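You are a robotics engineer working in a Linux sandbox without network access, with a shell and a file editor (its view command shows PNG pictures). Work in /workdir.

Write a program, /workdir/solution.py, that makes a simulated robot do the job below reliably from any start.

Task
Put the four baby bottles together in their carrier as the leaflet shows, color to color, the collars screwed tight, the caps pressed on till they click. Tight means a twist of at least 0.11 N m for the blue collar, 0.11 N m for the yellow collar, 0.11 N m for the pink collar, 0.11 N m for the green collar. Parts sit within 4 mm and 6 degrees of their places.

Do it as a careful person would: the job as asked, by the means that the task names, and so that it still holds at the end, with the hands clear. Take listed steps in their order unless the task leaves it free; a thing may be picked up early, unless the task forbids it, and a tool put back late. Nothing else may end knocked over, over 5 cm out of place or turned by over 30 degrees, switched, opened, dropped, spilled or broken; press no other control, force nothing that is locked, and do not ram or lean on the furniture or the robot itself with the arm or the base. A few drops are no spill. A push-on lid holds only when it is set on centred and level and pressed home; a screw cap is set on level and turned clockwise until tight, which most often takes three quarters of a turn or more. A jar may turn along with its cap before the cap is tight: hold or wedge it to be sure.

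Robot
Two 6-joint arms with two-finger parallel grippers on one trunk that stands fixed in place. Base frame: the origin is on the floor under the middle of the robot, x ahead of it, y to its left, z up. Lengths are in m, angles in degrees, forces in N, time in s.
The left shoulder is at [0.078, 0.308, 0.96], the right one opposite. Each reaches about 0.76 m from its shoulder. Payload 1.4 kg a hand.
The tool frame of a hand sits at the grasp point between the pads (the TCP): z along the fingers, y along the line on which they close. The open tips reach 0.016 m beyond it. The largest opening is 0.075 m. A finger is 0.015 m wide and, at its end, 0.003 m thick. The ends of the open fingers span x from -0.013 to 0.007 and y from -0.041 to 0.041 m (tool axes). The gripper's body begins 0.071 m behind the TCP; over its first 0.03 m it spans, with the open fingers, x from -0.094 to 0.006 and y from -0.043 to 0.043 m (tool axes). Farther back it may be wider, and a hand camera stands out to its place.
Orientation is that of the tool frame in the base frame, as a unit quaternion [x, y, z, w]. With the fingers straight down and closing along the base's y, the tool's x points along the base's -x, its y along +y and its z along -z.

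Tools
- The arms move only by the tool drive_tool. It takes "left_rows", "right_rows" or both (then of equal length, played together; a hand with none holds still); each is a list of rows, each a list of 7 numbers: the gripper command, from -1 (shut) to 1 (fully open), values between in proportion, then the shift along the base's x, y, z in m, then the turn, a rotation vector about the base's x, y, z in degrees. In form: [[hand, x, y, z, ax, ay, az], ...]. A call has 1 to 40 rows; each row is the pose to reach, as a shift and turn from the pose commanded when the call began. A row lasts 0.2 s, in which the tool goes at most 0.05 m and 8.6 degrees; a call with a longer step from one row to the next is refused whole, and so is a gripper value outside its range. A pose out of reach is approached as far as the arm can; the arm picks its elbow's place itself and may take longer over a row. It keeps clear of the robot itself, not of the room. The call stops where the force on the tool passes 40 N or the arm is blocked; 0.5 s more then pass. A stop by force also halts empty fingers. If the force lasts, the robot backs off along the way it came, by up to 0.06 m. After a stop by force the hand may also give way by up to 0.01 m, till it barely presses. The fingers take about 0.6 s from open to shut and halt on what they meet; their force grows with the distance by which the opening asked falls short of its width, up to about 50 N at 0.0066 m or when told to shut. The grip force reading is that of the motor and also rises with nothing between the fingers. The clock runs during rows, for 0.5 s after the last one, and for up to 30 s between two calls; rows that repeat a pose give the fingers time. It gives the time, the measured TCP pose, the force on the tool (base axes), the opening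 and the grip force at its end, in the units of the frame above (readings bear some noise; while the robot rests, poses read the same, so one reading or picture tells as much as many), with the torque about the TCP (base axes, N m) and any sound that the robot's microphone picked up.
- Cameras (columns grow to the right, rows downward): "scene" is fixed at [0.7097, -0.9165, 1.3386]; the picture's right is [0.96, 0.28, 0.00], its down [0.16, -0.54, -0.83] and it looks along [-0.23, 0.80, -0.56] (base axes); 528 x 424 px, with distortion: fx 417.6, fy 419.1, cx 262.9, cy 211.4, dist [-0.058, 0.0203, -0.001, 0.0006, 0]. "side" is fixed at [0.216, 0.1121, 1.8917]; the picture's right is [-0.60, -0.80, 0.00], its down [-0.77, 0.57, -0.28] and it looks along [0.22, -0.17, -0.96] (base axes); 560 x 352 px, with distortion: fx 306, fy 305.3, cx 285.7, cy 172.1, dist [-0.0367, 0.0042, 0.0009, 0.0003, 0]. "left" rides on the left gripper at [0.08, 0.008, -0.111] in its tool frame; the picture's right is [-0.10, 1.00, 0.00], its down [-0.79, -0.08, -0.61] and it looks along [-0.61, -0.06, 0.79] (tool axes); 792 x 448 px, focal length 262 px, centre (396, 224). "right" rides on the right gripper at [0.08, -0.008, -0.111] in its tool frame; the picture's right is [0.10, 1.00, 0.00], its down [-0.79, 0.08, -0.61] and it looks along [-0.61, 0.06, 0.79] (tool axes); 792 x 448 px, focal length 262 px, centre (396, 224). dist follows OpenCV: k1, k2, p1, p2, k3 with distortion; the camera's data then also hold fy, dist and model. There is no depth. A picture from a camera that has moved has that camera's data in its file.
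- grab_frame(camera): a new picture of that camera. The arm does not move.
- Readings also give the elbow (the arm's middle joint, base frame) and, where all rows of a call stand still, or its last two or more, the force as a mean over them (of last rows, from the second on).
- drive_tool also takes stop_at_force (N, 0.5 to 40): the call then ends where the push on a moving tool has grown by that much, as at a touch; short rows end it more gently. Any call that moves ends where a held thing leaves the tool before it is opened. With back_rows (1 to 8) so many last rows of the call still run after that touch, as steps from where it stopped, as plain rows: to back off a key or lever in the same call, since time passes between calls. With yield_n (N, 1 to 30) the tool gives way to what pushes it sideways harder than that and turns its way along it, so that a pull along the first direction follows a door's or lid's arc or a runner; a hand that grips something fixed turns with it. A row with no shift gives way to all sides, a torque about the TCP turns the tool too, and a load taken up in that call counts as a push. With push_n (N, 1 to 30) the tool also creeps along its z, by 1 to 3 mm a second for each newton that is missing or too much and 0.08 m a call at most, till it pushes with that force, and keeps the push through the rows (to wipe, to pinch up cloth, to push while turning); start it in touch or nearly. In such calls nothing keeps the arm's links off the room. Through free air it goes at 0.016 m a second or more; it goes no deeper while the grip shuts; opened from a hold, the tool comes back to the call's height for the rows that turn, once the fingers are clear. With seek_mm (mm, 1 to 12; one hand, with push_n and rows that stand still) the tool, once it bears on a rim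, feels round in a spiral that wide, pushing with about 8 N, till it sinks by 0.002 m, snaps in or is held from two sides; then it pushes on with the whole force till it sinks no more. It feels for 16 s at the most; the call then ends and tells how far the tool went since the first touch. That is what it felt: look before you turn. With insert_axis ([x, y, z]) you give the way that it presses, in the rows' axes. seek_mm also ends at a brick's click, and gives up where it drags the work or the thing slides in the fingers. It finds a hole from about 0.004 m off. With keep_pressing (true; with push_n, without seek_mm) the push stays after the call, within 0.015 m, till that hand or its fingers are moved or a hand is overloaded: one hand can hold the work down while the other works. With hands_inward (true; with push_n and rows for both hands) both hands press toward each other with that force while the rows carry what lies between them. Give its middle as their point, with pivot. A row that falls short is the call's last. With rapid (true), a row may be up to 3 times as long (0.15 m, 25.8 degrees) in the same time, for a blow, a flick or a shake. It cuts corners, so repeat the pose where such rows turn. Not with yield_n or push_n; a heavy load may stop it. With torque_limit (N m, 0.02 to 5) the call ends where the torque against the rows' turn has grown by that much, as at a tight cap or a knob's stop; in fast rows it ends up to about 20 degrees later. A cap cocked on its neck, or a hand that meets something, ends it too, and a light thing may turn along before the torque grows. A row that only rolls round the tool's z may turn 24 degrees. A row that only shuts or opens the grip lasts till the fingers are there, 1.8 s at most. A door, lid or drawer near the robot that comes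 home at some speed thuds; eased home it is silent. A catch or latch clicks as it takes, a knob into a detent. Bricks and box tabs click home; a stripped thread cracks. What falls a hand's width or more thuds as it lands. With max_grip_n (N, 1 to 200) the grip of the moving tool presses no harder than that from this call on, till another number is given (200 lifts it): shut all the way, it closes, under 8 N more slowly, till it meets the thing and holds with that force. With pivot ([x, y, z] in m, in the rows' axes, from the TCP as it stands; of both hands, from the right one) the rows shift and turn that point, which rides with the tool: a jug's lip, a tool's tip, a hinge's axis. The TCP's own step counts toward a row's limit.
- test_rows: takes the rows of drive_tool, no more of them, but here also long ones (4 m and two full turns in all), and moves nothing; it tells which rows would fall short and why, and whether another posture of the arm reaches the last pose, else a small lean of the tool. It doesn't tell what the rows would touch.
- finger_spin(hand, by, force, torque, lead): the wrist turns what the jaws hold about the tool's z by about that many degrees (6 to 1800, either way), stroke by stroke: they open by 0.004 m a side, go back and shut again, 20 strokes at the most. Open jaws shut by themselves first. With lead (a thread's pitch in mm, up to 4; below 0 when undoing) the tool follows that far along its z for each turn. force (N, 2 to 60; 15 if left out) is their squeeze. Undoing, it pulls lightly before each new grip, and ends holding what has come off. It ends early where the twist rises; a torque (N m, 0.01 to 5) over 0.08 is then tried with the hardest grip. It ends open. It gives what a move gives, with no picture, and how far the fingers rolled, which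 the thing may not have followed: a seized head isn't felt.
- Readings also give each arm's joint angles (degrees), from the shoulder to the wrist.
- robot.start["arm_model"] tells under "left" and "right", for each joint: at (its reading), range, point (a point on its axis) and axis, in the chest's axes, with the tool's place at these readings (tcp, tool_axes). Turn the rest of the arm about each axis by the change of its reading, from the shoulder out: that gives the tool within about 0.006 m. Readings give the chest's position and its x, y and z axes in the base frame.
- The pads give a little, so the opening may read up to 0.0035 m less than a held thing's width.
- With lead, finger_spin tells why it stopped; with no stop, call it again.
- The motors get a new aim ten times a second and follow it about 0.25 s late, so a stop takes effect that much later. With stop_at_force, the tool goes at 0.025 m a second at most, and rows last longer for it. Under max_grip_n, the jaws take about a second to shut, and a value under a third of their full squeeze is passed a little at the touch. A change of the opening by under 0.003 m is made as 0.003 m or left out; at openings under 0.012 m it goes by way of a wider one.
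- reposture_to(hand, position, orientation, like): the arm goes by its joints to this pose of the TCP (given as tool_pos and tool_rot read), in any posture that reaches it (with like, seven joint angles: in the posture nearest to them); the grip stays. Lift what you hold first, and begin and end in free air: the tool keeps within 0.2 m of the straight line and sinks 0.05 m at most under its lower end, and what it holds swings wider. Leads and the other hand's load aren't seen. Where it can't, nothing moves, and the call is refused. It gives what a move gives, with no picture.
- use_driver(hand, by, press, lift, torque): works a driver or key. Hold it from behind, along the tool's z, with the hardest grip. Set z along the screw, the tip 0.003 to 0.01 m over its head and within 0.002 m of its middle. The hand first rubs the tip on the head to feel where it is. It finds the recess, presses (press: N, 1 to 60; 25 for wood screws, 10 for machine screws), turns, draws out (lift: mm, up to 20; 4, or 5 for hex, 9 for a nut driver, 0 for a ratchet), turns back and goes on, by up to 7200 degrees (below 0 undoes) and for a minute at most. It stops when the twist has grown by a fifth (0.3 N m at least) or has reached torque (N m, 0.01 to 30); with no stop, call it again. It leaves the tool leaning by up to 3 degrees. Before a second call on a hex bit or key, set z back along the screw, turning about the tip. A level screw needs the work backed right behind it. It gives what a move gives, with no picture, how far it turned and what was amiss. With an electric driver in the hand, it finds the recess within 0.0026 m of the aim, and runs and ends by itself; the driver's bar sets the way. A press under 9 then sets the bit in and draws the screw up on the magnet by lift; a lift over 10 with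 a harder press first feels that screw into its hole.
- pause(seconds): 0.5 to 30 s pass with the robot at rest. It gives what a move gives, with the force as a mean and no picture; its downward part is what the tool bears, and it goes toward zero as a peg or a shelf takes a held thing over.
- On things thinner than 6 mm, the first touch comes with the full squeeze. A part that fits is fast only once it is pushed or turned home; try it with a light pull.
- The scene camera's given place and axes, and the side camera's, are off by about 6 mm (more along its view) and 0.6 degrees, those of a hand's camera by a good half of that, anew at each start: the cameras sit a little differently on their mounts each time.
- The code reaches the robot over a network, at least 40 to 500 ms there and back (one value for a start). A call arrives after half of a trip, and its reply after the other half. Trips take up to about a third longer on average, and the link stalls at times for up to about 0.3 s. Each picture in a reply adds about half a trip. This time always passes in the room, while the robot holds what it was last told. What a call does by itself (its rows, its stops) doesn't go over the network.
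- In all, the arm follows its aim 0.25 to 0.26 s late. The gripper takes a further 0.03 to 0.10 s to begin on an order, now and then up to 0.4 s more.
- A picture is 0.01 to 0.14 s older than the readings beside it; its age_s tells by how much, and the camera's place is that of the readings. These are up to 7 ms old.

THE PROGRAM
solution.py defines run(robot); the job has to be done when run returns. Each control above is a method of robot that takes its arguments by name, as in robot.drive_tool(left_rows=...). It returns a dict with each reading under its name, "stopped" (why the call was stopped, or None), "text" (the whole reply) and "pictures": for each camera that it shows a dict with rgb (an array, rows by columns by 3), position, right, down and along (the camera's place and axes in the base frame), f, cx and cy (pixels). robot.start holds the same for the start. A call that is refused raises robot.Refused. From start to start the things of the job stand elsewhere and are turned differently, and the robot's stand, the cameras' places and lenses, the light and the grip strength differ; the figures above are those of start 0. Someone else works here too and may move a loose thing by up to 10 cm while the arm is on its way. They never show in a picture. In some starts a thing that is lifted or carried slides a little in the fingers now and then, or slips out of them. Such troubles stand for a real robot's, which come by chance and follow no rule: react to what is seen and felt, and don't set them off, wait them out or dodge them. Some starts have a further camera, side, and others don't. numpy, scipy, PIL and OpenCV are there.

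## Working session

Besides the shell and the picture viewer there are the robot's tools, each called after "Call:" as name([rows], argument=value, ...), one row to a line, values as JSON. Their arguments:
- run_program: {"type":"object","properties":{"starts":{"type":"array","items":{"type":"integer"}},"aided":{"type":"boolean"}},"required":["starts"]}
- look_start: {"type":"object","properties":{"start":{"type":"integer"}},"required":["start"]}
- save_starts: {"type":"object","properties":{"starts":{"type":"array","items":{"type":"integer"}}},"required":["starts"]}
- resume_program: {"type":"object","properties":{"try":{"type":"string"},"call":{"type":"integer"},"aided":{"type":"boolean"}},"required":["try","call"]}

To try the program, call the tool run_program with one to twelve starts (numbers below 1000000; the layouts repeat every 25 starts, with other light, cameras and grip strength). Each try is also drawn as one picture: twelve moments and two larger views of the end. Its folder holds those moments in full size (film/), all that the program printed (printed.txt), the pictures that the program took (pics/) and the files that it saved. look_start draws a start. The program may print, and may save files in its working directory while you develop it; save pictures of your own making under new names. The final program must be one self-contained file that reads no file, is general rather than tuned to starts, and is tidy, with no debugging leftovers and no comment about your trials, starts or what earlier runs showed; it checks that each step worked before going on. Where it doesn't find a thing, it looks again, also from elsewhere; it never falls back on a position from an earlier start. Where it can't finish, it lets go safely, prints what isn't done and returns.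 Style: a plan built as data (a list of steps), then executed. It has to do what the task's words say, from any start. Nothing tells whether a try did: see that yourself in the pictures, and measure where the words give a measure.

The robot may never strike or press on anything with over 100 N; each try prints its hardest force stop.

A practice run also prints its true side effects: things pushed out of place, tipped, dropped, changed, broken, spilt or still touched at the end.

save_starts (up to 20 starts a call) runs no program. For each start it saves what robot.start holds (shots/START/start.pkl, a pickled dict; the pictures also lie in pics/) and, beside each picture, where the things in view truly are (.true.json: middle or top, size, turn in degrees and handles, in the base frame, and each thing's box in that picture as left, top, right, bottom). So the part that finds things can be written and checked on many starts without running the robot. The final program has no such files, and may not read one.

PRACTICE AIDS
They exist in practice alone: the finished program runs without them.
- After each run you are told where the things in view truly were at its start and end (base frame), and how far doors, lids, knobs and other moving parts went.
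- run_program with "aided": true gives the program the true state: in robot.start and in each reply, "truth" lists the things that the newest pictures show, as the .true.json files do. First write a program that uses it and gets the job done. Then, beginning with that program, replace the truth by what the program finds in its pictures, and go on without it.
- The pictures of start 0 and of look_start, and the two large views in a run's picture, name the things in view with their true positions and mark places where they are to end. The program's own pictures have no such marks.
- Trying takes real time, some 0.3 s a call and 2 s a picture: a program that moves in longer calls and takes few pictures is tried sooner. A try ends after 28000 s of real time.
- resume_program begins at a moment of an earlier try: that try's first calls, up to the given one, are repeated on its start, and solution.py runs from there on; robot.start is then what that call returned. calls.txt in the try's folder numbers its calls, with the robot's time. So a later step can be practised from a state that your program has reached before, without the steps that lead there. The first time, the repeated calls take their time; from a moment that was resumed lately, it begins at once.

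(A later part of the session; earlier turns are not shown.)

```bash
cd /workdir; cat src/h_moves.py; cat src/k_run.py
```

```text
# ---------------------------------------------------------------- grasps

# Where the fingers take each kind: its width there, the lowest and the highest reach of the tips, how far they
# pass its axis when they come from the side (mm), and a cost.
ZONES = {"bottle": ((52.8, 66, 84, 8, 0), (52.8, 44, 60, 8, 0.1), (52.8, 12, 30, 8, 1.5), (37, 105, 117, 8, 0.6)),
         "tube": ((19.6, 104.3, 113, 8, 0), (36.2, 94, 106, 8, 0.8),
                  (7.6, 45, 62, 8, 2.5), (7.6, 47, 64, 4, 3.2), (7.6, 20, 36, 3, 5)),
         "nipple": ((27.8, 4.5, 17, 8, 0), (10.8, 30, 41, 8, 1.5)),
         "collar": ((48.5, 2.5, 16, 8, 0),),
         "cap": ((45.5, 16, 40, 8, 0),),
         "well": ((63.4, 5, 26, 8, 0),)}
SPINS = turn(2, np.arange(0, 360, 10) * DEG)
GAPS = (0.008, 0.0045)
STEEPEST = 0.8
HAND_BALLS = np.array(BALLS[6]) * MM


@dataclass
class Grasp:
    """The tool's pose in the axes of the thing that it holds, the thing's width there, and a cost."""
    pose: np.ndarray
    width: float
    cost: float = 0.0


def leaning(lean, height, depth=8 * MM):
    """The tool astride a round thing's axis, leaning from it (degrees), with the tips' middle at a height."""
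    tips = shift(depth * np.sin(lean * DEG), 0, height) @ turn(1, np.pi - lean * DEG)
    return tips @ shift(-0.4 * MM, 0, -16.5 * MM)


@cache
def grasps_of(kind):
    """The grasps at which the hand touches a thing with its pads alone."""
    shape, grasps = SHAPES[kind], []
    if kind == "carrier":
        fingers = np.concatenate([(FINGER_POINTS + [0, FULL_OPEN / 2, 0]) * [1, side, 1] for side in (-1, 1)])
        grasps = [Grasp(shift(*place) @ spin @ grasp.pose, grasp.width, grasp.cost + 12 * abs(place[0]))
                  for place, spin, grasp in product(shape.places, SPINS, grasps_of("well")) if grasp.pose[2, 2] < -0.75]
        return [grasp for grasp in grasps if shape.distance(apply(grasp.pose, fingers)).min() > 3.5 * MM]
    for (width, low, high, depth, cost), lean in product(ZONES[kind], np.r_[-172.5:181:7.5]):
        corner = 5.9 * abs(np.sin(lean * DEG))
        pose = leaning(lean, (low + corner if abs(lean) <= 90 else high - corner) * MM, depth * MM)
        pad = np.stack(np.meshgrid(np.arange(-54, 7, 1.5), width / 2, np.arange(-38, 17, 1.5)), -1).reshape(-1, 3)
        pad = pad[pad[:, 0] > np.interp(pad[:, 2], (-38, -12, 16.5), (-54, -30, -5.5))] * MM
        if (shape.distance(apply(pose, pad)).min() > -0.6 * MM
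                and (shape.distance(apply(pose, HAND_BALLS[:, :3])) - HAND_BALLS[:, 3]).min() > 5 * MM):
            grasps.append(Grasp(pose, width * MM, cost + 0.5 * (min(abs(lean), 90) / 45) ** 2 + 0.3 * (lean < 0)))
    return grasps


def spun(kind, pose):
    """The poses that are the same to a thing: a round part may be turned about its axis."""
    if kind not in PARTS:
        return pose[None]
    return pose @ turn(2, np.arctan2(-pose[2, 1], -pose[2, 0]) * (abs(pose[2, 2]) < 0.9999)) @ SPINS


def present_grasp(arm):
    """The grasp with which an arm holds its load, spun like those of grasps_of()."""
    pose = invert(arm.hold)
    return Grasp(turn(2, np.arctan2(pose[0, 1], pose[1, 1]) * (arm.load.kind in PARTS)) @ pose, arm.width)


@dataclass
class Spot:
    """Where a thing lies or is to go: a pose on a base (or in the room), and how deep it sits there."""
    offset: np.ndarray
    base: list = ()
    depth: float = 0.03

    @property
    def pose(self):
        return self.base[0].pose @ self.offset if self.base else self.offset


@dataclass
class Stop:
    """A pose at which the fingers shut or open, and the straight lane between it and free air."""
    pose: np.ndarray
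    opening: float
    cost: float
    lane: np.ndarray = None

    @property
    def hover(self):
        return nudged(self.pose, self.lane)


@dataclass
class Move:
    """How an arm takes a thing, and what it costs to bring it to a spot."""
    arm: Arm
    thing: Thing
    grasp: Grasp
    stop: Stop
    cost: float


def joint_spare(margin):
    """The room to ask of the joints where the hand is asked to keep a margin."""
    return max(margin, 0) / MM * 0.8 * DEG


def reach_costs(scene, arm, poses, margin):
    """Joint angles for tool poses and how awkward they are; endless if out of reach or in the table."""
    q, room = arm.solve(poses)
    lowest = (poses[..., 2, :3] @ HAND_BALLS[:, :3].T - HAND_BALLS[:, 3]).min(-1) + poses[..., 2, 3]
    cost = (2 * (1 - np.minimum(room / (10 * DEG), 1)) ** 2 + 6 * poses[..., 2, 1] ** 2
            + 0.15 * (q[..., 4] ** 2 + 0.4 * q[..., 5] ** 2))
    for hover in arm.shunned:
        cost += 1.5 * ((np.abs(poses - hover)[..., :3, :3].max((-2, -1)) < 0.25)
                       & (np.linalg.norm((poses - hover)[..., :2, 3], axis=-1) < 0.025))
    fit = (room > joint_spare(margin)) & (np.abs(poses[..., 2, 1]) < STEEPEST) & (poses[..., 2, 2] < 0.1)
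    return q, np.where(fit & (lowest > scene.table), cost, np.inf)


def stops_at(scene, arm, thing, spot, grasp, margin):
    """The ways to hold a thing at a spot with one grasp, cheapest first; their lanes are not yet tried."""
    poses = spun(thing.kind, spot.pose) @ grasp.pose
    q, costs = reach_costs(scene, arm, poses, margin)
    fit, stops = np.isfinite(costs), []
    for k, gap in enumerate(GAPS):
        if fit.any():
            opening = min(grasp.width + 2 * gap, FULL_OPEN)
            clear, ground = scene.clearance(arm, q[fit], opening, thing, spot.base)
            cost = costs[fit] + 3 * (1 - np.minimum(clear / 0.014, 1)) ** 2 + 0.6 * k
            good = (clear > margin) & (ground > min(margin, 1.2 * MM) - 2 * MM * (arm.load is thing))
            stops += [Stop(tool, opening, value) for tool, value in zip(poses[fit][good], cost[good])]
            fit[fit] = (clear < 0.011) & (clear > margin - 4 * MM) | (ground < 1.2 * MM) & (ground > -2 * MM)
    return sorted(stops, key=attrgetter("cost"))


def with_lane(scene, arm, thing, spot, stops, margin):
    """The first of the stops with a lane that is clear for the open hand and for the thing, or None."""
    steps, pose = np.arange(0, 0.19, 0.008), spot.pose
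    for stop in stops[:6]:
        inward = unit((arm.root[:3, 3] - stop.pose[:3, 3]) * [1, 1, 0])
        for way in [pose[:3, 2]] if spot.base else [UP, unit(UP + 0.35 * inward), unit(UP - stop.pose[:3, 2])]:
            moves = shift(*np.outer(way, steps))
            q, room = arm.solve(moves @ stop.pose)
            clear, ground = scene.clearance(arm, q, stop.opening, thing, spot.base)
            load, below = scene.load_clearance(thing, moves @ pose, spot.base)
            good = (room > joint_spare(margin)) & (clear > margin)
            good &= load > np.clip(load[0], -3 * MM, 3 * MM) + min(margin, 0) - 1.2 * MM
            points, radii = arm_balls(arm.root, q, stop.opening)
            own = (thing.shape.distance(apply(invert(pose), points)) - radii).min(1)
            free = np.min([clear, ground, load, below, own], 0)
            ends = np.flatnonzero(np.logical_and.accumulate(good) & (steps >= spot.depth) & (free > 0.008))
            if len(ends):
                return replace(stop, lane=way * steps[ends[np.argmax(np.minimum(free[ends], 0.02) - 0.1 * steps[ends])]])
    return None


def stop_at(scene, arm, thing, spot, grasp, margin):
    return with_lane(scene, arm, thing, spot, stops_at(scene, arm, thing, spot, grasp, margin), margin)


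class End:
    """The ways to hold a thing at one end of a move, by arm and grasp; each is worked out when it is asked for."""

    def __init__(self, scene, thing, spot, margin):
        self.arms, self.thing, grasps = scene.arms, thing, grasps_of(thing.kind)
        tools = spun(thing.kind, spot.pose) @ np.array([grasp.pose for grasp in grasps])[:, None]
        self.bounds = np.array([reach_costs(scene, arm, tools, margin)[1].min(1) for arm in scene.arms])
        self.stops = cache(lambda a, g: stops_at(scene, scene.arms[a], thing, spot, grasps[g], margin))
        self.stop = cache(lambda a, g: with_lane(scene, scene.arms[a], thing, spot, self.stops(a, g), margin))


def least_costs(start, goal):
    """For each arm and grasp, what a move costs at the least."""
    return start.bounds + goal.bounds + [grasp.cost for grasp in grasps_of(start.thing.kind)]


def cheapest_move(start, goal, limit=np.inf):
    """The cheapest way to bring a thing from one end to the other with a single grasp, or None."""
    grasps, bounds = grasps_of(start.thing.kind), least_costs(start, goal)
    best, evaluated = None, 0
    for a, g in zip(*np.unravel_index(np.argsort(bounds, axis=None), bounds.shape)):
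        evaluated += best is not None
        if bounds[a, g] >= limit - 0.15 or evaluated > 40:
            break
        picks, room = start.stops(a, g), limit - grasps[g].cost
        places = picks and picks[0].cost + goal.bounds[a, g] < room and goal.stops(a, g)
        pick = places and picks[0].cost + places[0].cost < room and start.stop(a, g)
        place = pick and goal.stop(a, g)
        if place and pick.cost + place.cost < room:
            limit = grasps[g].cost + pick.cost + place.cost
            best = Move(start.arms[a], start.thing, grasps[g], pick, limit)
    return best


# ---------------------------------------------------------------- places to put things down

LYING = {"bottle": 90, "tube": 81.9, "nipple": 108.6, "collar": 90, "cap": 93.4}


def reaches(scene, points):
    """How far points lie from the nearer and from the farther shoulder, seen from above."""
    return np.sort([np.linalg.norm(points[..., :2] - arm.root[:2, 3], axis=-1) for arm in scene.arms], axis=0)


def resting_spots(scene, thing, leaning_too=False):
    """Spots with room around them at which a part can stand or lie, or else topple, each with a cost."""
    if thing.kind == "carrier":
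        return carrier_spots(scene, thing)
    parts, edges = scene.floor_room(thing)
    near, far = reaches(scene, scene.floor)
    around = np.arange(12) * 30 * DEG
    tilts = [(LYING[thing.kind], around, thing.shape.reach, 0.5)]
    tilts += [(0, [0], thing.shape.radius, 0)] * (thing.kind != "tube")
    tilts += [(tilt, around, thing.shape.reach, cost) for tilt, cost in ((55, 5), (25, 8), (125, 8))] * leaning_too
    spots = []
    for tilt, headings, radius, extra in tilts:
        cost = (extra + 2 * np.maximum(1 - (parts - radius) / 0.05, 0) ** 2 + 20 * (near - 0.37) ** 2
                + 15 * np.maximum(far - 0.48, 0) ** 2 + 0.5 * np.maximum(1 - (edges - radius) / 0.03, 0) ** 2)
        cost[(parts < radius + 0.01) | (edges < radius + 0.004)] = np.inf
        for _ in range(10):
            cell = np.unravel_index(cost.argmin(), cost.shape)
            if np.isfinite(cost[cell]):
                poses = shift(*scene.floor[cell]) @ turn(2, headings) @ turn(1, tilt * DEG) @ shift(*-thing.shape.middle)
                spots += [(cost[cell], Spot(nudged(pose, -scene.height_of(thing, pose) * UP))) for pose in poses]
                cost[np.linalg.norm(scene.floor - scene.floor[cell], axis=2) < 0.07] = np.inf
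    return sorted(spots, key=itemgetter(0))


def carrier_costs(scene, carrier, poses):
    """How awkward the work is with the carrier at these poses."""
    wells = apply(poses, carrier.shape.places)
    near, far = reaches(scene, wells)
    parts = scene.on_floor(scene.floor_room(carrier)[0], wells)
    return (600 * np.maximum(near - 0.41, 0) ** 2 + 300 * np.maximum(0.28 - near, 0) ** 2
            + 30 * np.maximum(far - 0.48, 0) ** 2 + 1500 * np.maximum(PLATFORM[0] + 0.12 - wells[..., 0], 0) ** 2
            + np.maximum(1 - (parts - 0.045) / 0.06, 0) ** 2).sum(-1)


def carrier_spots(scene, carrier):
    """Free spots on the table for the carrier, each with a cost."""
    x, y, spin = np.meshgrid(np.arange(0.26, 0.6, 0.008), np.arange(-0.25, 0.25, 0.008), np.arange(-120, 121, 6) * DEG)
    poses = (shift(x, y, scene.table) @ turn(2, spin + np.arctan2(*carrier.pose[1::-1, 0]))).reshape(-1, 4, 4)
    costs = 0.2 * np.abs(spin).ravel() + np.linalg.norm(poses[:, :2, 3] - carrier.pose[:2, 3], axis=1)
    room = np.minimum(*scene.floor_room(carrier, boards=True))
    for point in np.r_[carrier.shape.places, carrier.shape.rim[::3]]:
        free = scene.on_floor(room, apply(poses, point[None])[:, 0]) > 0.011
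        poses, costs = poses[free], costs[free]
    costs += carrier_costs(scene, carrier, poses)
    spots = []
    while len(spots) < 16 and np.isfinite(costs).any():
        best = costs.argmin()
        spots.append((costs[best], Spot(poses[best])))
        costs[np.linalg.norm(poses[:, :2, 3] - poses[best, :2, 3], axis=1)
              + 0.12 * np.linalg.norm(poses[:, :2, 0] - poses[best, :2, 0], axis=1) < 0.035] = np.inf
    return spots


def shunts(scene, start, goal, margin):
    """Moves of a part to resting spots, with what it will then cost to reach the goal; likeliest first."""
    options = []
    for cost, spot in resting_spots(scene, start.thing):
        between = End(scene, start.thing, spot, margin)
        cost += least_costs(start, between).min() + min(least_costs(between, goal).min(), 20)
        options.append((cost, spot, between))
    for cost, spot, between in sorted(options, key=itemgetter(0))[:40]:
        if np.isfinite(cost) and (move := cheapest_move(start, between)):
            onward = cheapest_move(between, goal)
            yield move, spot, onward.cost if onward else np.inf


# ---------------------------------------------------------------- the plan

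@dataclass(frozen=True)
class Step:
    """A skill of Hands and what it is used on."""
    action: str
    kind: str
    colour: str = ""

    def __str__(self):
        return " ".join(filter(None, (self.action, "the", self.colour, self.kind)))


# The leaflet's order. Within one kind of part the colours may come in any order.
PLAN = [
    Step("explore", "workplace"),
    Step("fetch", "carrier"),
    *(Step("put", kind, colour) for kind in ("bottle", "tube", "nipple") for colour in COLOURS),
    *(Step(action, "collar", colour) for colour in COLOURS for action in ("put", "screw")),
    *(Step(action, "cap", colour) for colour in COLOURS for action in ("put", "press")),
    Step("inspect", "bottles"),
]
TRIES = 9
MISHAPS = 40


class Job:
    """Takes the steps in their order; one that fails is tried again after the others of its kind."""

    def __init__(self, robot):
        self.hands = Hands(robot)
        self.taken, self.failures, self.cramped = set(), Counter(), Counter()

    def is_done(self, step):
        """Steps on a bottle count as done only as long as their part is known to be in place."""
        if not step.colour:
            return step in self.taken
        part = self.hands.world.stacks[step.colour][PARTS.index(step.kind):][:1]
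        return bool(part) and (step.action == "put" or part[0] in self.hands.world.fast)

    def next_step(self):
        due, colours = [], set()
        for step in PLAN:
            if not self.is_done(step) and step.colour not in colours:
                colours |= {step.colour} - {""}
                if self.failures[step] < TRIES:
                    due.append(step)
                elif step.action == "explore":
                    return None
        return min((step for step in due if step.kind == due[0].kind), key=self.failures.__getitem__, default=None)

    def work(self):
        hands, tangled, unsure = self.hands, False, False
        while self.failures.total() < MISHAPS:
            step = None
            try:
                if tangled:
                    hands.get_clear()
                if unsure and PLAN[0] in self.taken:
                    hands.world.review(hands.survey())
                tangled = unsure = False
                if not (step := self.next_step()):
                    return
                hands.margin = MARGINS[min(self.cramped[step], len(MARGINS) - 1)]
                getattr(hands, step.action)(step.kind, step.colour)
                self.taken.add(step)
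            except Failed as trouble:
                print(f"Could not {step or 'recover'}: {trouble}.")
                self.failures[step] += 1
                self.cramped[step] += isinstance(trouble, Cramped)
                if hands.out and not isinstance(trouble, Cramped):
                    hands.out.shunned.append(hands.goal)
                tangled = True
                unsure |= not isinstance(trouble, Hindered) or any(arm.load for arm in hands.arms)

    def finish(self):
        """Let go, take the hands out of the way and tell what is not done."""
        for action in (self.hands.get_clear, self.hands.park):
            with suppress(Failed):
                action()
        undone = [str(step) for step in PLAN if not self.is_done(step)]
        print("Not done: " + "; ".join(undone) + "." if undone else "All four bottles are put together.")


def run(robot):
    job = Job(robot)
    job.work()
    job.finish()
```

```bash
cd /workdir; cat src/i_world.py src/g_plan.py
```

```text
# ---------------------------------------------------------------- the workplace

TABLE_HEIGHT = 0.74
SEARCH_BOX = np.array([[0.12, -0.66, TABLE_HEIGHT], [0.86, 0.86, TABLE_HEIGHT + 0.136]])
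SEARCH_ORDER = (("carrier", "cap"), ("board", "bottle"), ("collar", "tube"), ("nipple",))
PLAIN = {"tube": "teal", "nipple": "beige"}
# Over the bottle's foot (mm): where each part comes to rest, and where it ends once it is screwed or pressed home.
SEATS = {"bottle": (0, 0), "tube": (18.4, 18.4), "nipple": (120, 120), "collar": (113, 107), "cap": (122, 120)}
# How far over its seat a part is clear of the others, and how far over it the last look is taken (mm).
DEPTHS = {"bottle": (34, 34), "tube": (107, 32), "nipple": (20, 19), "collar": (57, 15), "cap": (48, 12)}
WELL_FLOOR = 4 * MM
SEEN = 0.33
FEW_EDGES = 60


class Workplace(Scene):
    """Knows where the things are, and keeps that up to date from pictures."""

    def __init__(self, arms):
        super().__init__(arms, TABLE_HEIGHT)
        self.carrier, self.boards = Thing("carrier", "white"), [Thing("board", "wood"), Thing("board", "wood")]
        self.parts = [Thing(kind, PLAIN.get(kind, colour)) for kind in PARTS for colour in COLOURS]
        self.things = [self.carrier, *self.boards, *self.parts]
        self.stacks, self.fast = {colour: [] for colour in COLOURS}, set()
        self.floor = self.tabletop = self.cluttered = None

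    def seat(self, kind, colour, home=False):
        """Where a part goes in the bottle of a colour."""
        below, depth = self.stacks[colour][:PARTS.index(kind)], DEPTHS[kind][0] * MM
        if kind == "bottle":
            return Spot(shift(*self.carrier.shape.places[COLOURS.index(colour)] + WELL_FLOOR * UP), [self.carrier], depth)
        return Spot(shift(z=SEATS[kind][home] * MM), below + [self.carrier], depth)

    def spot_of(self, thing):
        """Where a thing lies: in the open, or on one of the bottles."""
        for stack in self.stacks.values():
            if stack and thing not in stack and np.hypot(*(thing.middle - stack[0].middle)[:2]) < 0.02:
                return Spot(invert(stack[0].pose) @ thing.pose, stack + [self.carrier])
        return Spot(thing.pose)

    def loose(self, kind, colour):
        """The parts that could go into the bottle of a colour next."""
        return [part for part in self.parts if part.kind == kind and part.colour == PLAIN.get(kind, colour)
                and not any(part in stack for stack in self.stacks.values())]

    def riders(self, thing):
        if thing is self.carrier:
            return [part for stack in self.stacks.values() for part in stack]
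        return next((stack[1:] for stack in self.stacks.values() if stack[:1] == [thing]), [])

    def move(self, thing, pose):
        for rider in self.riders(thing):
            rider.pose = rigid(pose @ invert(thing.pose) @ rider.pose)
        thing.pose = rigid(pose)

    def ground_under(self, points):
        """The height of the table or a board under points."""
        ground = np.full(len(points), self.table)
        for board in self.boards:
            if board.pose is not None:
                over = (np.abs(apply(invert(board.pose), points)[:, :2]) < board.shape.half[:2]).all(1)
                ground[over] += 2 * board.shape.half[2]
        return ground

    def height_of(self, thing, pose):
        """How far a thing at a pose would float over the ground."""
        points = apply(pose, thing.shape.surface(3 * MM)[0])
        return (points[:, 2] - self.ground_under(points)).min() if thing.kind in PARTS else pose[2, 3] - self.table

    def grounded(self, thing):
        """A thing's pose, put right by how it can rest: set down if it nearly does, and straight on flat ground."""
        pose, middle = thing.pose, shift(*thing.shape.middle)
        points = apply(pose, thing.shape.surface(6 * MM)[0])
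        propped = thing.kind in PARTS and (np.ptp(self.ground_under(points)) > 0
                                           or self.distances(points, self.standing(thing))[0].min() < 2 * MM)
        change = min((tilt * DEG - thing.tilt for tilt in (0, LYING.get(thing.kind, 0), 180)), key=abs)
        if abs(change) * thing.shape.reach < (1.5 if propped else 12) * MM:
            pose = nudged(pose @ middle, rotvec=change * unit(np.cross(UP, pose[:3, 2]))) @ invert(middle)
        height = self.height_of(thing, pose)
        return nudged(pose, -height * UP) if -0.012 < height < (0.004 if propped else 0.008) else pose

    def on_floor(self, picture, points):
        """The values of a map of the floor at points."""
        cells = np.round((points[..., :2] - self.floor[0, 0, :2]) / Votes.CELL).astype(int)
        return picture[cells[..., 1].clip(0, picture.shape[0] - 1), cells[..., 0].clip(0, picture.shape[1] - 1)]

    def floor_room(self, mover, boards=False):
        """Maps of the distance to the nearest thing, and to the nearest edge of the table or a board."""
        things, edges = np.ones_like(self.tabletop), cv2.erode(self.tabletop, np.ones((5, 5)))
        things[(np.abs(self.floor[..., :2]) < PLATFORM[:2] + 0.03).all(-1) | self.cluttered] = 0
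        for thing in self.standing(mover, *self.riders(mover)):
            points = apply(thing.pose, thing.shape.surface(6 * MM)[0])
            outline = cv2.convexHull(np.round((points - self.floor[0, 0])[:, :2] / Votes.CELL).astype(np.int32))
            if thing.kind == "board":
                cv2.drawContours(edges, [outline], 0, 0, cv2.FILLED if boards else 1)
            else:
                cv2.fillConvexPoly(things, outline, 0)
        return [cv2.distanceTransform(free, cv2.DIST_L2, 5) * Votes.CELL for free in (things, edges)]

    def learn_room(self, views, points):
        """Note the tabletop, the leaflet and whatever else stands about, from the first survey."""
        for arm in self.arms:
            arm.palette = learn_palette([view for view in views if view.arm is arm], self.table)
        votes = Votes(views, SEARCH_BOX[0], SEARCH_BOX[1] - 0.132 * UP)
        bare = cv2.morphologyEx(np.uint8(votes.share[TABLE, 0] > 55), cv2.MORPH_OPEN, np.ones((4, 4)))
        self.floor = votes.floor
        self.tabletop = cv2.fillConvexPoly(np.zeros_like(bare), cv2.convexHull(cv2.findNonZero(bare)), 1)
        self.locate(views)
        self.things.append(leaflet_among(points, self.table, views))
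        apart, ground = self.distances(points, self.standing())
        for arm in self.arms:
            apart = np.minimum(apart, KDTree(arm_balls(arm.root, arm.parked, FULL_OPEN)[0]).query(points)[0] - 0.06)
        points = points[(apart > 0.025) & (ground > 0.02) & (points[:, 0] > PLATFORM[0] + 0.03)]
        crowded = KDTree(points).query_ball_point(points, 0.05, return_length=True) >= 4
        self.clutter = KDTree(np.r_[points[crowded], np.zeros((1, 3))])
        self.cluttered = self.clutter.query(self.floor + 0.03 * UP, distance_upper_bound=0.04)[0] < 1

    def hints(self, thing):
        """Poses off the ground at which a part may be."""
        pegs = [peg.pose for peg in self.standing() if peg.kind == "peg" and thing.kind == "tube"]
        return pegs + [self.seat(thing.kind, colour).pose for colour, stack in self.stacks.items()
                       if PARTS[len(stack):][:1] == (thing.kind,) and self.carrier.pose is not None]

    def find(self, things, votes, effort):
        """Search for things that look alike; those that are not borne out stay lost."""
        allowed = cv2.dilate(self.tabletop, np.ones((11, 11))) > 0
        trials = [replace(thing) for thing in things]
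        search(trials, votes, self.standing(*things, *self.riders(things[0])), allowed, self.hints(things[0]), effort)
        for thing, trial in zip(things, trials):
            if trial.pose is not None and trial.worth > (SURE if thing.kind in PARTS and effort == 1 else 0.2):
                thing.pose = trial.pose if thing.pose is None else thing.pose
                self.move(thing, trial.pose)
                self.move(thing, self.grounded(thing))

    def locate(self, views):
        """Search the views for the things whose places are not known."""
        for effort, kinds in product((1, 3), SEARCH_ORDER):
            lost = [thing for thing in self.things if thing.pose is None and thing.kind in kinds]
            votes = Votes(views, *SEARCH_BOX, self.standing()) if lost else None
            for _, alike in groupby(lost, key=str):
                alike = list(alike)
                self.find(alike, votes, effort)
                if alike[0].kind == "board" and alike[0].pose is not None:
                    self.things = [thing for thing in self.things if thing.kind != "peg"]
                    self.things += pegs_on([b for b in self.boards if b.pose is not None], views, self.standing())

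    def review(self, views):
        """Check the known things against new views, and search for those that are gone."""
        if self.carrier.pose is not None:
            worth, pose = polished(self.carrier, self.carrier.pose, views, self.standing())
            if worth > 0.2:
                self.move(self.carrier, pose)
                self.move(self.carrier, self.grounded(self.carrier))
            else:
                self.find([self.carrier], Votes(views, *SEARCH_BOX), 3)
        for colour, stack in self.stacks.items():
            while stack and not self.sits(stack[-1], colour, views, 1.5):
                stack.pop()
        for thing in self.standing(self.carrier, *self.riders(self.carrier)):
            if thing.kind in (*PARTS, "board"):
                worth, thing.pose = polished(thing, thing.pose, views, self.standing())
                thing.pose = self.grounded(thing) if worth > (0.3 if thing.kind in PARTS else 0.2) else None
        self.locate(views)
        for kind, (colour, stack) in product(PARTS, self.stacks.items()):
            if len(stack) == PARTS.index(kind) and self.carrier.pose is not None:
                seat = self.seat(kind, colour).pose
                stack += [part for part in self.loose(kind, colour) if part.pose is not None
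                          and np.linalg.norm((part.pose - seat)[:3, 3]) < 0.01 and self.sits(part, colour, views)][:1]
        self.fast &= set(self.riders(self.carrier))

    def fit(self, thing, views, leeway, moves):
        """The best fit of a thing with its riders; if the first is poor, more set out from other poses."""
        others = self.standing() + [arm.load for arm in self.arms if arm.load]
        riders, middle, best, worth = self.riders(thing), shift(*thing.shape.middle), None, -np.inf
        others = [other for other in others if other is not thing and other not in riders]
        for move in [np.zeros(6), *moves]:
            motion = nudged(thing.pose @ middle, move[:3], move[3:]) @ invert(thing.pose @ middle)
            members = [replace(member, pose=motion @ member.pose) for member in [thing, *riders]]
            fit = fit_edges(members[0], views, others, leeway, 4, 9, members[1:])
            fit.support *= fit.edges / (fit.edges + 8)
            distance = np.linalg.norm(apply(fit.pose, thing.shape.middle) - thing.middle)
            doubt = min(distance / (7 * MM), 1) / np.sqrt(fit.edges + 1)
            if fit.support - doubt > worth + 0.02:
                best, worth = fit, fit.support - doubt
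            if best.support > (0.6 if thing.kind == "tube" else 0.5):
                break
        return best

    def shown(self, thing, views):
        """How many edge points of a thing and its riders the views would show."""
        others = self.standing() + [arm.load for arm in self.arms if arm.load]
        return sum(len(joint_contour(view, thing, self.riders(thing), others)[0]) for view in views)

    def sight(self, thing, views):
        """Correct a standing thing's pose from near views, unless they show too little of it."""
        if self.shown(thing, views) < FEW_EDGES:
            return False
        upright, middle = thing.tilt < 2.5 * DEG, shift(*thing.shape.middle)
        if upright:
            self.move(thing, nudged(thing.pose @ middle, rotvec=np.cross(thing.pose[:3, 2], UP)) @ invert(middle))
        tilt = (0.3 if upright else 2.5) * DEG
        moves = [[size * np.cos(angle), size * np.sin(angle), 0, 0, 0, 0]
                 for size in (3.5 * MM, 7 * MM) for angle in np.arange(6) * 60 * DEG + 150 * size]
        fit = self.fit(thing, views, [2.5 * MM, 2.5 * MM, 1 * MM, tilt, tilt, 2.5 * DEG], moves)
        if fit.support < SEEN:
            raise Failed(f"the {thing} is not where it was")
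        self.move(thing, fit.pose)
        return True

    def sight_load(self, arm, view):
        """Correct how a hand holds its load, which may have slid or swung between the pads."""
        axes = np.kron(np.eye(2), view.tool[:3, :3])
        leeway = axes @ np.diag([3 * MM, 1 * MM, 3 * MM, 2 * DEG, 6 * DEG, 2 * DEG]) ** 2 @ axes.T
        arm.load.pose = view.tool @ arm.hold
        lever = apply(arm.hold, arm.load.shape.middle)
        slips = np.random.default_rng(0).normal(0, np.geomspace(0.5, 4, 90)[:, None] * [3 * MM, 3 * MM, 7 * DEG])
        moves = [axes @ np.r_[[x, 0, z] + np.cross([0, swing, 0], lever), 0, swing, 0] for x, z, swing in slips]
        fit = self.fit(arm.load, [view], leeway, moves)
        if fit.support < SEEN:
            raise Failed(f"the {arm.load} does not show in the fingers as it should")
        arm.load.pose, arm.hold = fit.pose, invert(view.tool) @ fit.pose

    def sits(self, part, colour, views, leniency=1.0):
        """Whether the views show a part on its seat; if so, it is taken to be just there."""
        low, high = SEATS[part.kind][1] * MM, SEATS[part.kind][part in self.fast] * MM
        base = self.seat(part.kind, colour).base[0]
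        with suppress(Failed):
            self.sight(base, best_views(base, views, self.standing(*self.riders(base)), 4))
        seat, others = self.seat(part.kind, colour, True).pose, self.standing(part)
        trials = [replace(part, pose=seat @ shift(z=rise)) for rise in np.arange(0, high - low + MM, 3 * MM)]
        views = best_views(trials[0], views, others, 6)
        fit = max((fit_edges(trial, views, others, [2 * MM] * 3 + [3 * DEG] * 3, 3, 9) for trial in trials),
                  key=attrgetter("support"))
        miss = apply(invert(seat) @ fit.pose, part.shape.middle) - part.shape.middle
        rise = np.clip(miss[2], 0, high - low)
        error = max(np.abs(miss - rise * UP).max() / (3 * MM), angle_between(fit.pose[:3, 2], seat[:3, 2]) / (5 * DEG))
        if fit.edges < FEW_EDGES or fit.support * leniency < SEEN or error > leniency:
            return False
        part.pose = seat @ shift(*miss[:2] * (part.kind == "bottle"), rise)
        return True

    def viewpoints(self, arm, thing):
        """Poses from which a hand's camera sees a thing well, the handiest first, each from a new side."""
        heading = np.arctan2(*(thing.middle - arm.root[:3, 3])[1::-1]) / DEG
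        poses = np.array([tool_pose((0, 0, 0), heading + swing, lean, roll)
                          for swing, lean, roll in product((0, -40, 40), (10, 30, 50), (0, -50, 50))])
        cameras = poses @ arm.mount
        rays = cameras[:, :3, :3] @ unit([0, -0.35, 1])
        poses[:, :3, 3] = thing.middle - (0.22 + thing.shape.reach) * rays - cameras[:, :3, 3]
        q, costs = reach_costs(self, arm, poses, 4 * MM)
        costs += np.where(self.travel_room(arm, q, FULL_OPEN) > 0.015, np.abs(rays[:, 2] + 0.7), np.inf)
        points = apply(thing.pose, thing.shape.surface(thing.shape.reach / 2)[0])
        for k in np.flatnonzero(np.isfinite(costs)):
            eye = (poses[k] @ arm.mount)[:3, 3]
            costs[k] += 4 * sum(blocked(other, eye, points, 0).mean() for other in self.standing(thing)
                                if other.kind in PARTS and other not in self.riders(thing))
        while np.isfinite(costs).any():
            yield poses[costs.argmin()]
            costs[rays @ rays[costs.argmin()] > np.cos(25 * DEG)] = np.inf


# ---------------------------------------------------------------- room to move

def finger_points():
    levels = np.array([16.5, 11, 5, -1, -7, -13, -21, -29, -38, -45, -52, -61])
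    backs = np.interp(levels, (-52, -38, -12, 16.5), (-88, -54, -30, -5.5))
    thick = np.interp(levels, (-52, -38, -12, 16.5), (24, 19, 8, 2.5))
    return MM * np.array([(x, y, z) for z, back, t in zip(levels, backs, thick) for y in (0, t)
                          for x in np.linspace(back, 6.3, int((6.3 - back) / (9 if z > -15 else 16)) + 2)])


FINGER_POINTS = finger_points()
FINGER_EDGES = MM * np.r_[np.linspace((-5.5, 2.5, 16.5), (-88, 24, -52), 6), np.linspace((6.3, 2.5, 16.5), (6.3, 24, -52), 3)]
# Balls that cover the arm, as x, y, z and radius (mm) in the frames of chain().
BALLS = {
    6: [(x, y, -75, 15) for x in (-81, -62, -44, -25, -7) for y in (-31, -10, 10, 31)]
    + [(-44, 0, z, 32) for z in range(-105, -190, -20)] + [(-75, 0, -102, 26), (86, 0, -121, 22)]
    + [(x, 0, -123, 12) for x in range(-5, 70, 16)],
    4: [(-45, 0, 0, 36), (-72, 0, 0, 36)],
    3: [(0, 0, 0, 42), (-50, 0, 20, 32)],
    2: [(-60, 0, z, 36) for z in range(50, 230, 35)] + [(0, 0, 0, 48)],
    1: [(0, 0, z, 42) for z in range(80, 240, 40)],
}
PLATFORM = np.array([0.155, 0.45, 0.865])
AMPLE = 0.03


def arm_balls(root, q, opening, finger=FINGER_POINTS):
    """Centres and radii of balls that cover an arm; the fingers' points come first."""
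    frames = chain(root, q)
    finger = finger + [0, opening / 2, 0]
    groups = [(6, np.c_[np.r_[finger, finger * [1, -1, 1]], np.zeros(2 * len(finger))])]
    groups += [(link, np.array(balls) * MM) for link, balls in BALLS.items()]
    return (np.concatenate([apply(frames[..., link, :, :], balls[:, :3]) for link, balls in groups], -2),
            np.concatenate([balls[:, 3] for _, balls in groups]))


def body_room(arm, other, q, opening):
    """How far an arm keeps from where it would halt short of the platform, itself or the parked other arm."""
    points, radii = arm_balls(arm.nominal_root, q - arm.offset, opening, FINGER_EDGES)
    hand, upper_arm = np.s_[:-len(BALLS[2] + BALLS[1])], np.s_[:-len(BALLS[1])]
    gaps = np.linalg.norm(np.maximum(np.abs(points) - PLATFORM, 0), axis=2) - radii
    room = gaps[:, upper_arm].min(1) - 0.018
    frames = chain(arm.nominal_root, q - arm.offset)
    for link, low, high, reserve in ((0, -0.1, -0.02, 0.062), (1, 0, LINKS[1, 2], 0.045)):
        local = apply(invert(frames[:, link]), points[:, hand])
        local[..., 2] -= local[..., 2].clip(low, high)
        room = np.minimum(room, (np.linalg.norm(local, axis=2) - radii[hand]).min(1) - reserve)
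    centres, sizes = arm_balls(other.nominal_root, other.parked - other.offset, FULL_OPEN, FINGER_EDGES)
    close = np.linalg.norm(frames[:, 6, None, :3, 3] - centres, axis=2).min(1) < 0.3
    gaps = np.linalg.norm(points[close, :, None] - centres, axis=3) - radii[:, None] - sizes
    room[close] = np.minimum(room[close], gaps.min((1, 2), initial=1) - 0.038)
    return room


class Scene:
    """What stands in the workplace, and how much room it leaves."""

    def __init__(self, arms, table):
        self.arms, self.table, self.things = arms, table, []
        self.clutter = KDTree(np.zeros((1, 3)))

    def other(self, arm):
        return self.arms[arm is self.arms[0]]

    def standing(self, *besides):
        """The things whose places are known and that no hand holds."""
        besides += tuple(arm.load for arm in self.arms)
        return [thing for thing in self.things if thing.pose is not None and thing not in besides]

    def distances(self, points, things, base=()):
        """From points to the nearest of the things, and to the ground: table, boards and the things of base."""
        flat = points.reshape(-1, 3)
        apart, ground = np.full(len(flat), 1.0), flat[:, 2] - self.table
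        low, high = flat.min(0), flat.max(0)
        for thing in things:
            extent = apply(thing.pose, thing.shape.surface(thing.shape.reach / 2)[0])
            first, last = extent.min(0) - 0.07, extent.max(0) + 0.07
            if (first < high).all() and (last > low).all():
                near = np.flatnonzero((flat[:, 0] > first[0]) & (flat[:, 0] < last[0]) & (flat[:, 1] > first[1])
                                      & (flat[:, 1] < last[1]) & (flat[:, 2] < last[2]))
                out = ground if thing.kind == "board" or thing in base else apart
                out[near] = np.minimum(out[near], thing.shape.distance(apply(invert(thing.pose), flat[near])))
        return apart.reshape(points.shape[:-1]), ground.reshape(points.shape[:-1])

    def clearance(self, arm, q, opening, part=None, base=()):
        """How near an arm comes to anything but its part, and how near its fingers come to the ground."""
        points, radii = arm_balls(arm.root, q, opening)
        apart, ground = self.distances(points, self.standing(part), base)
        fingers = 2 * len(FINGER_POINTS)
        apart[:, fingers:] = np.minimum(apart[:, fingers:], ground[:, fingers:])
        coarse = np.r_[0:fingers:9, fingers:len(radii)]
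        clutter = self.clutter.query(points[:, coarse], distance_upper_bound=0.1)[0] - radii[coarse] - 0.02
        body = body_room(arm, self.other(arm), q, opening)
        return np.min([(apart - radii).min(1), clutter.min(1), body], 0).clip(max=AMPLE), ground[:, :fingers].min(1)

    def can_push(self, arm, poses, opening, force):
        """Whether the commands for a push at poses stay within reach and off the robot's body."""
        q = arm.solve(poses)[0]
        q = q + arm.give(q, force)
        return (arm.solve(forward(arm.root, q))[1] > 0) & (body_room(arm, self.other(arm), q, opening) > 4 * MM)

    def load_clearance(self, thing, poses, base=()):
        """How near a carried thing comes to other things, and to the ground."""
        points = apply(poses, thing.shape.surface(min(thing.shape.reach / 4, 0.016))[0])
        apart, ground = self.distances(points, self.standing(thing), base)
        return apart.min(1), ground.min(1)

    def travel_room(self, arm, q, opening):
        """The room that an arm and its load have on the way."""
        room = np.minimum(*self.clearance(arm, q, opening))
        if arm.load:
            room = np.minimum(room, np.minimum(*self.load_clearance(arm.load, forward(arm.root, q) @ arm.hold)))
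        return room

    def passable(self, arm, opening, start, end, margin, ends):
        """Whether the straight way through the joints keeps a margin, which narrows to the room at its two ends."""
        tips = forward(arm.root, np.array([start, end]))[:, :3, 3]
        length = np.linalg.norm(tips[1] - tips[0]) + 0.15 * np.abs(end - start).max()
        share = np.linspace(0, 1, int(length / 0.012) + 3)
        needed = np.minimum(margin, np.minimum(ends[0] + 0.1 * length * share, ends[1] + 0.1 * length * (1 - share)))
        q = start + share[:, None] * (end - start)
        return all((self.travel_room(arm, q[part], opening) >= needed[part]).all() for part in (np.s_[1::4], np.s_[:]))

    def waypoints(self, arm, start, goal, count):
        """Random joint angles between and around two sets: higher, to the side, and leaning outward."""
        random = np.random.default_rng(count)
        q = start + random.choice([0, 0, 0.2, 0.5, 0.8, 1, 1], (count, 1)) * (goal - start)
        q[:, 4:] *= random.choice([1, 1, 0.5, 0], (count, 2))
        poses, size = forward(arm.root, q), random.uniform(0.15, 1, (count, 1))
        across = unit(np.cross(poses[:, :3, 3] - arm.root[:3, 3], UP))
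        poses[:, :3, :3] = (Rotation.from_rotvec(across * size * random.uniform(-0.3, 0.9, (count, 1))).as_matrix()
                            @ poses[:, :3, :3])
        poses[:, :3, 3] += size * random.uniform([-0.13, -0.13, -0.02], [0.13, 0.13, 0.2], (count, 3))
        q, room = arm.solve(poses)
        return q[room > 0]

    def route(self, arm, goal, opening):
        """Joint angles by way of which an arm gets to the goal's: two trees grow till they share a waypoint."""
        def length(a, b):
            return np.linalg.norm((a - b) * [1, 1.3, 1, 0.6, 0.5, 0.3], axis=-1)

        for margin, count in ((0.018, 200), (0.014, 600), (0.007, 900)):
            nodes = np.array([arm.q, goal])
            rooms = self.travel_room(arm, nodes, opening) - 3 * MM
            passable = cache(lambda i, j: self.passable(arm, opening, nodes[i], nodes[j], margin, rooms[[i, j]]))
            if passable(0, 1):
                return [goal]
            more = self.waypoints(arm, *nodes, count)
            more = more[self.travel_room(arm, more, opening) > margin + 2 * MM]
            nodes = np.r_[nodes, more[np.argsort(length(more, nodes[0]) + length(more, goal))]]
            rooms, trees = np.r_[rooms, np.ones(len(more))], [{0: [0]}, {1: [1]}]
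            for new in range(2, len(nodes)):
                for root, tree in enumerate(trees):
                    near = [root] + sorted(tree, key=lambda old: length(nodes[old], nodes[new]))[:2]
                    for old in islice((old for old in near if passable(old, new)), 1):
                        tree[new] = tree[old] + [new]
                if all(new in tree for tree in trees):
                    rest, path = trees[0][new][1:-1] + trees[1][new][::-1], [0]
                    while rest:
                        far = max(k for k in range(len(rest)) if k == 0 or passable(path[-1], rest[k]))
                        path, rest = path + [rest[far]], rest[far + 1:]
                    return list(nodes[path[1:]])
        raise Hindered(f"the {arm.name} arm finds no clear way")
```

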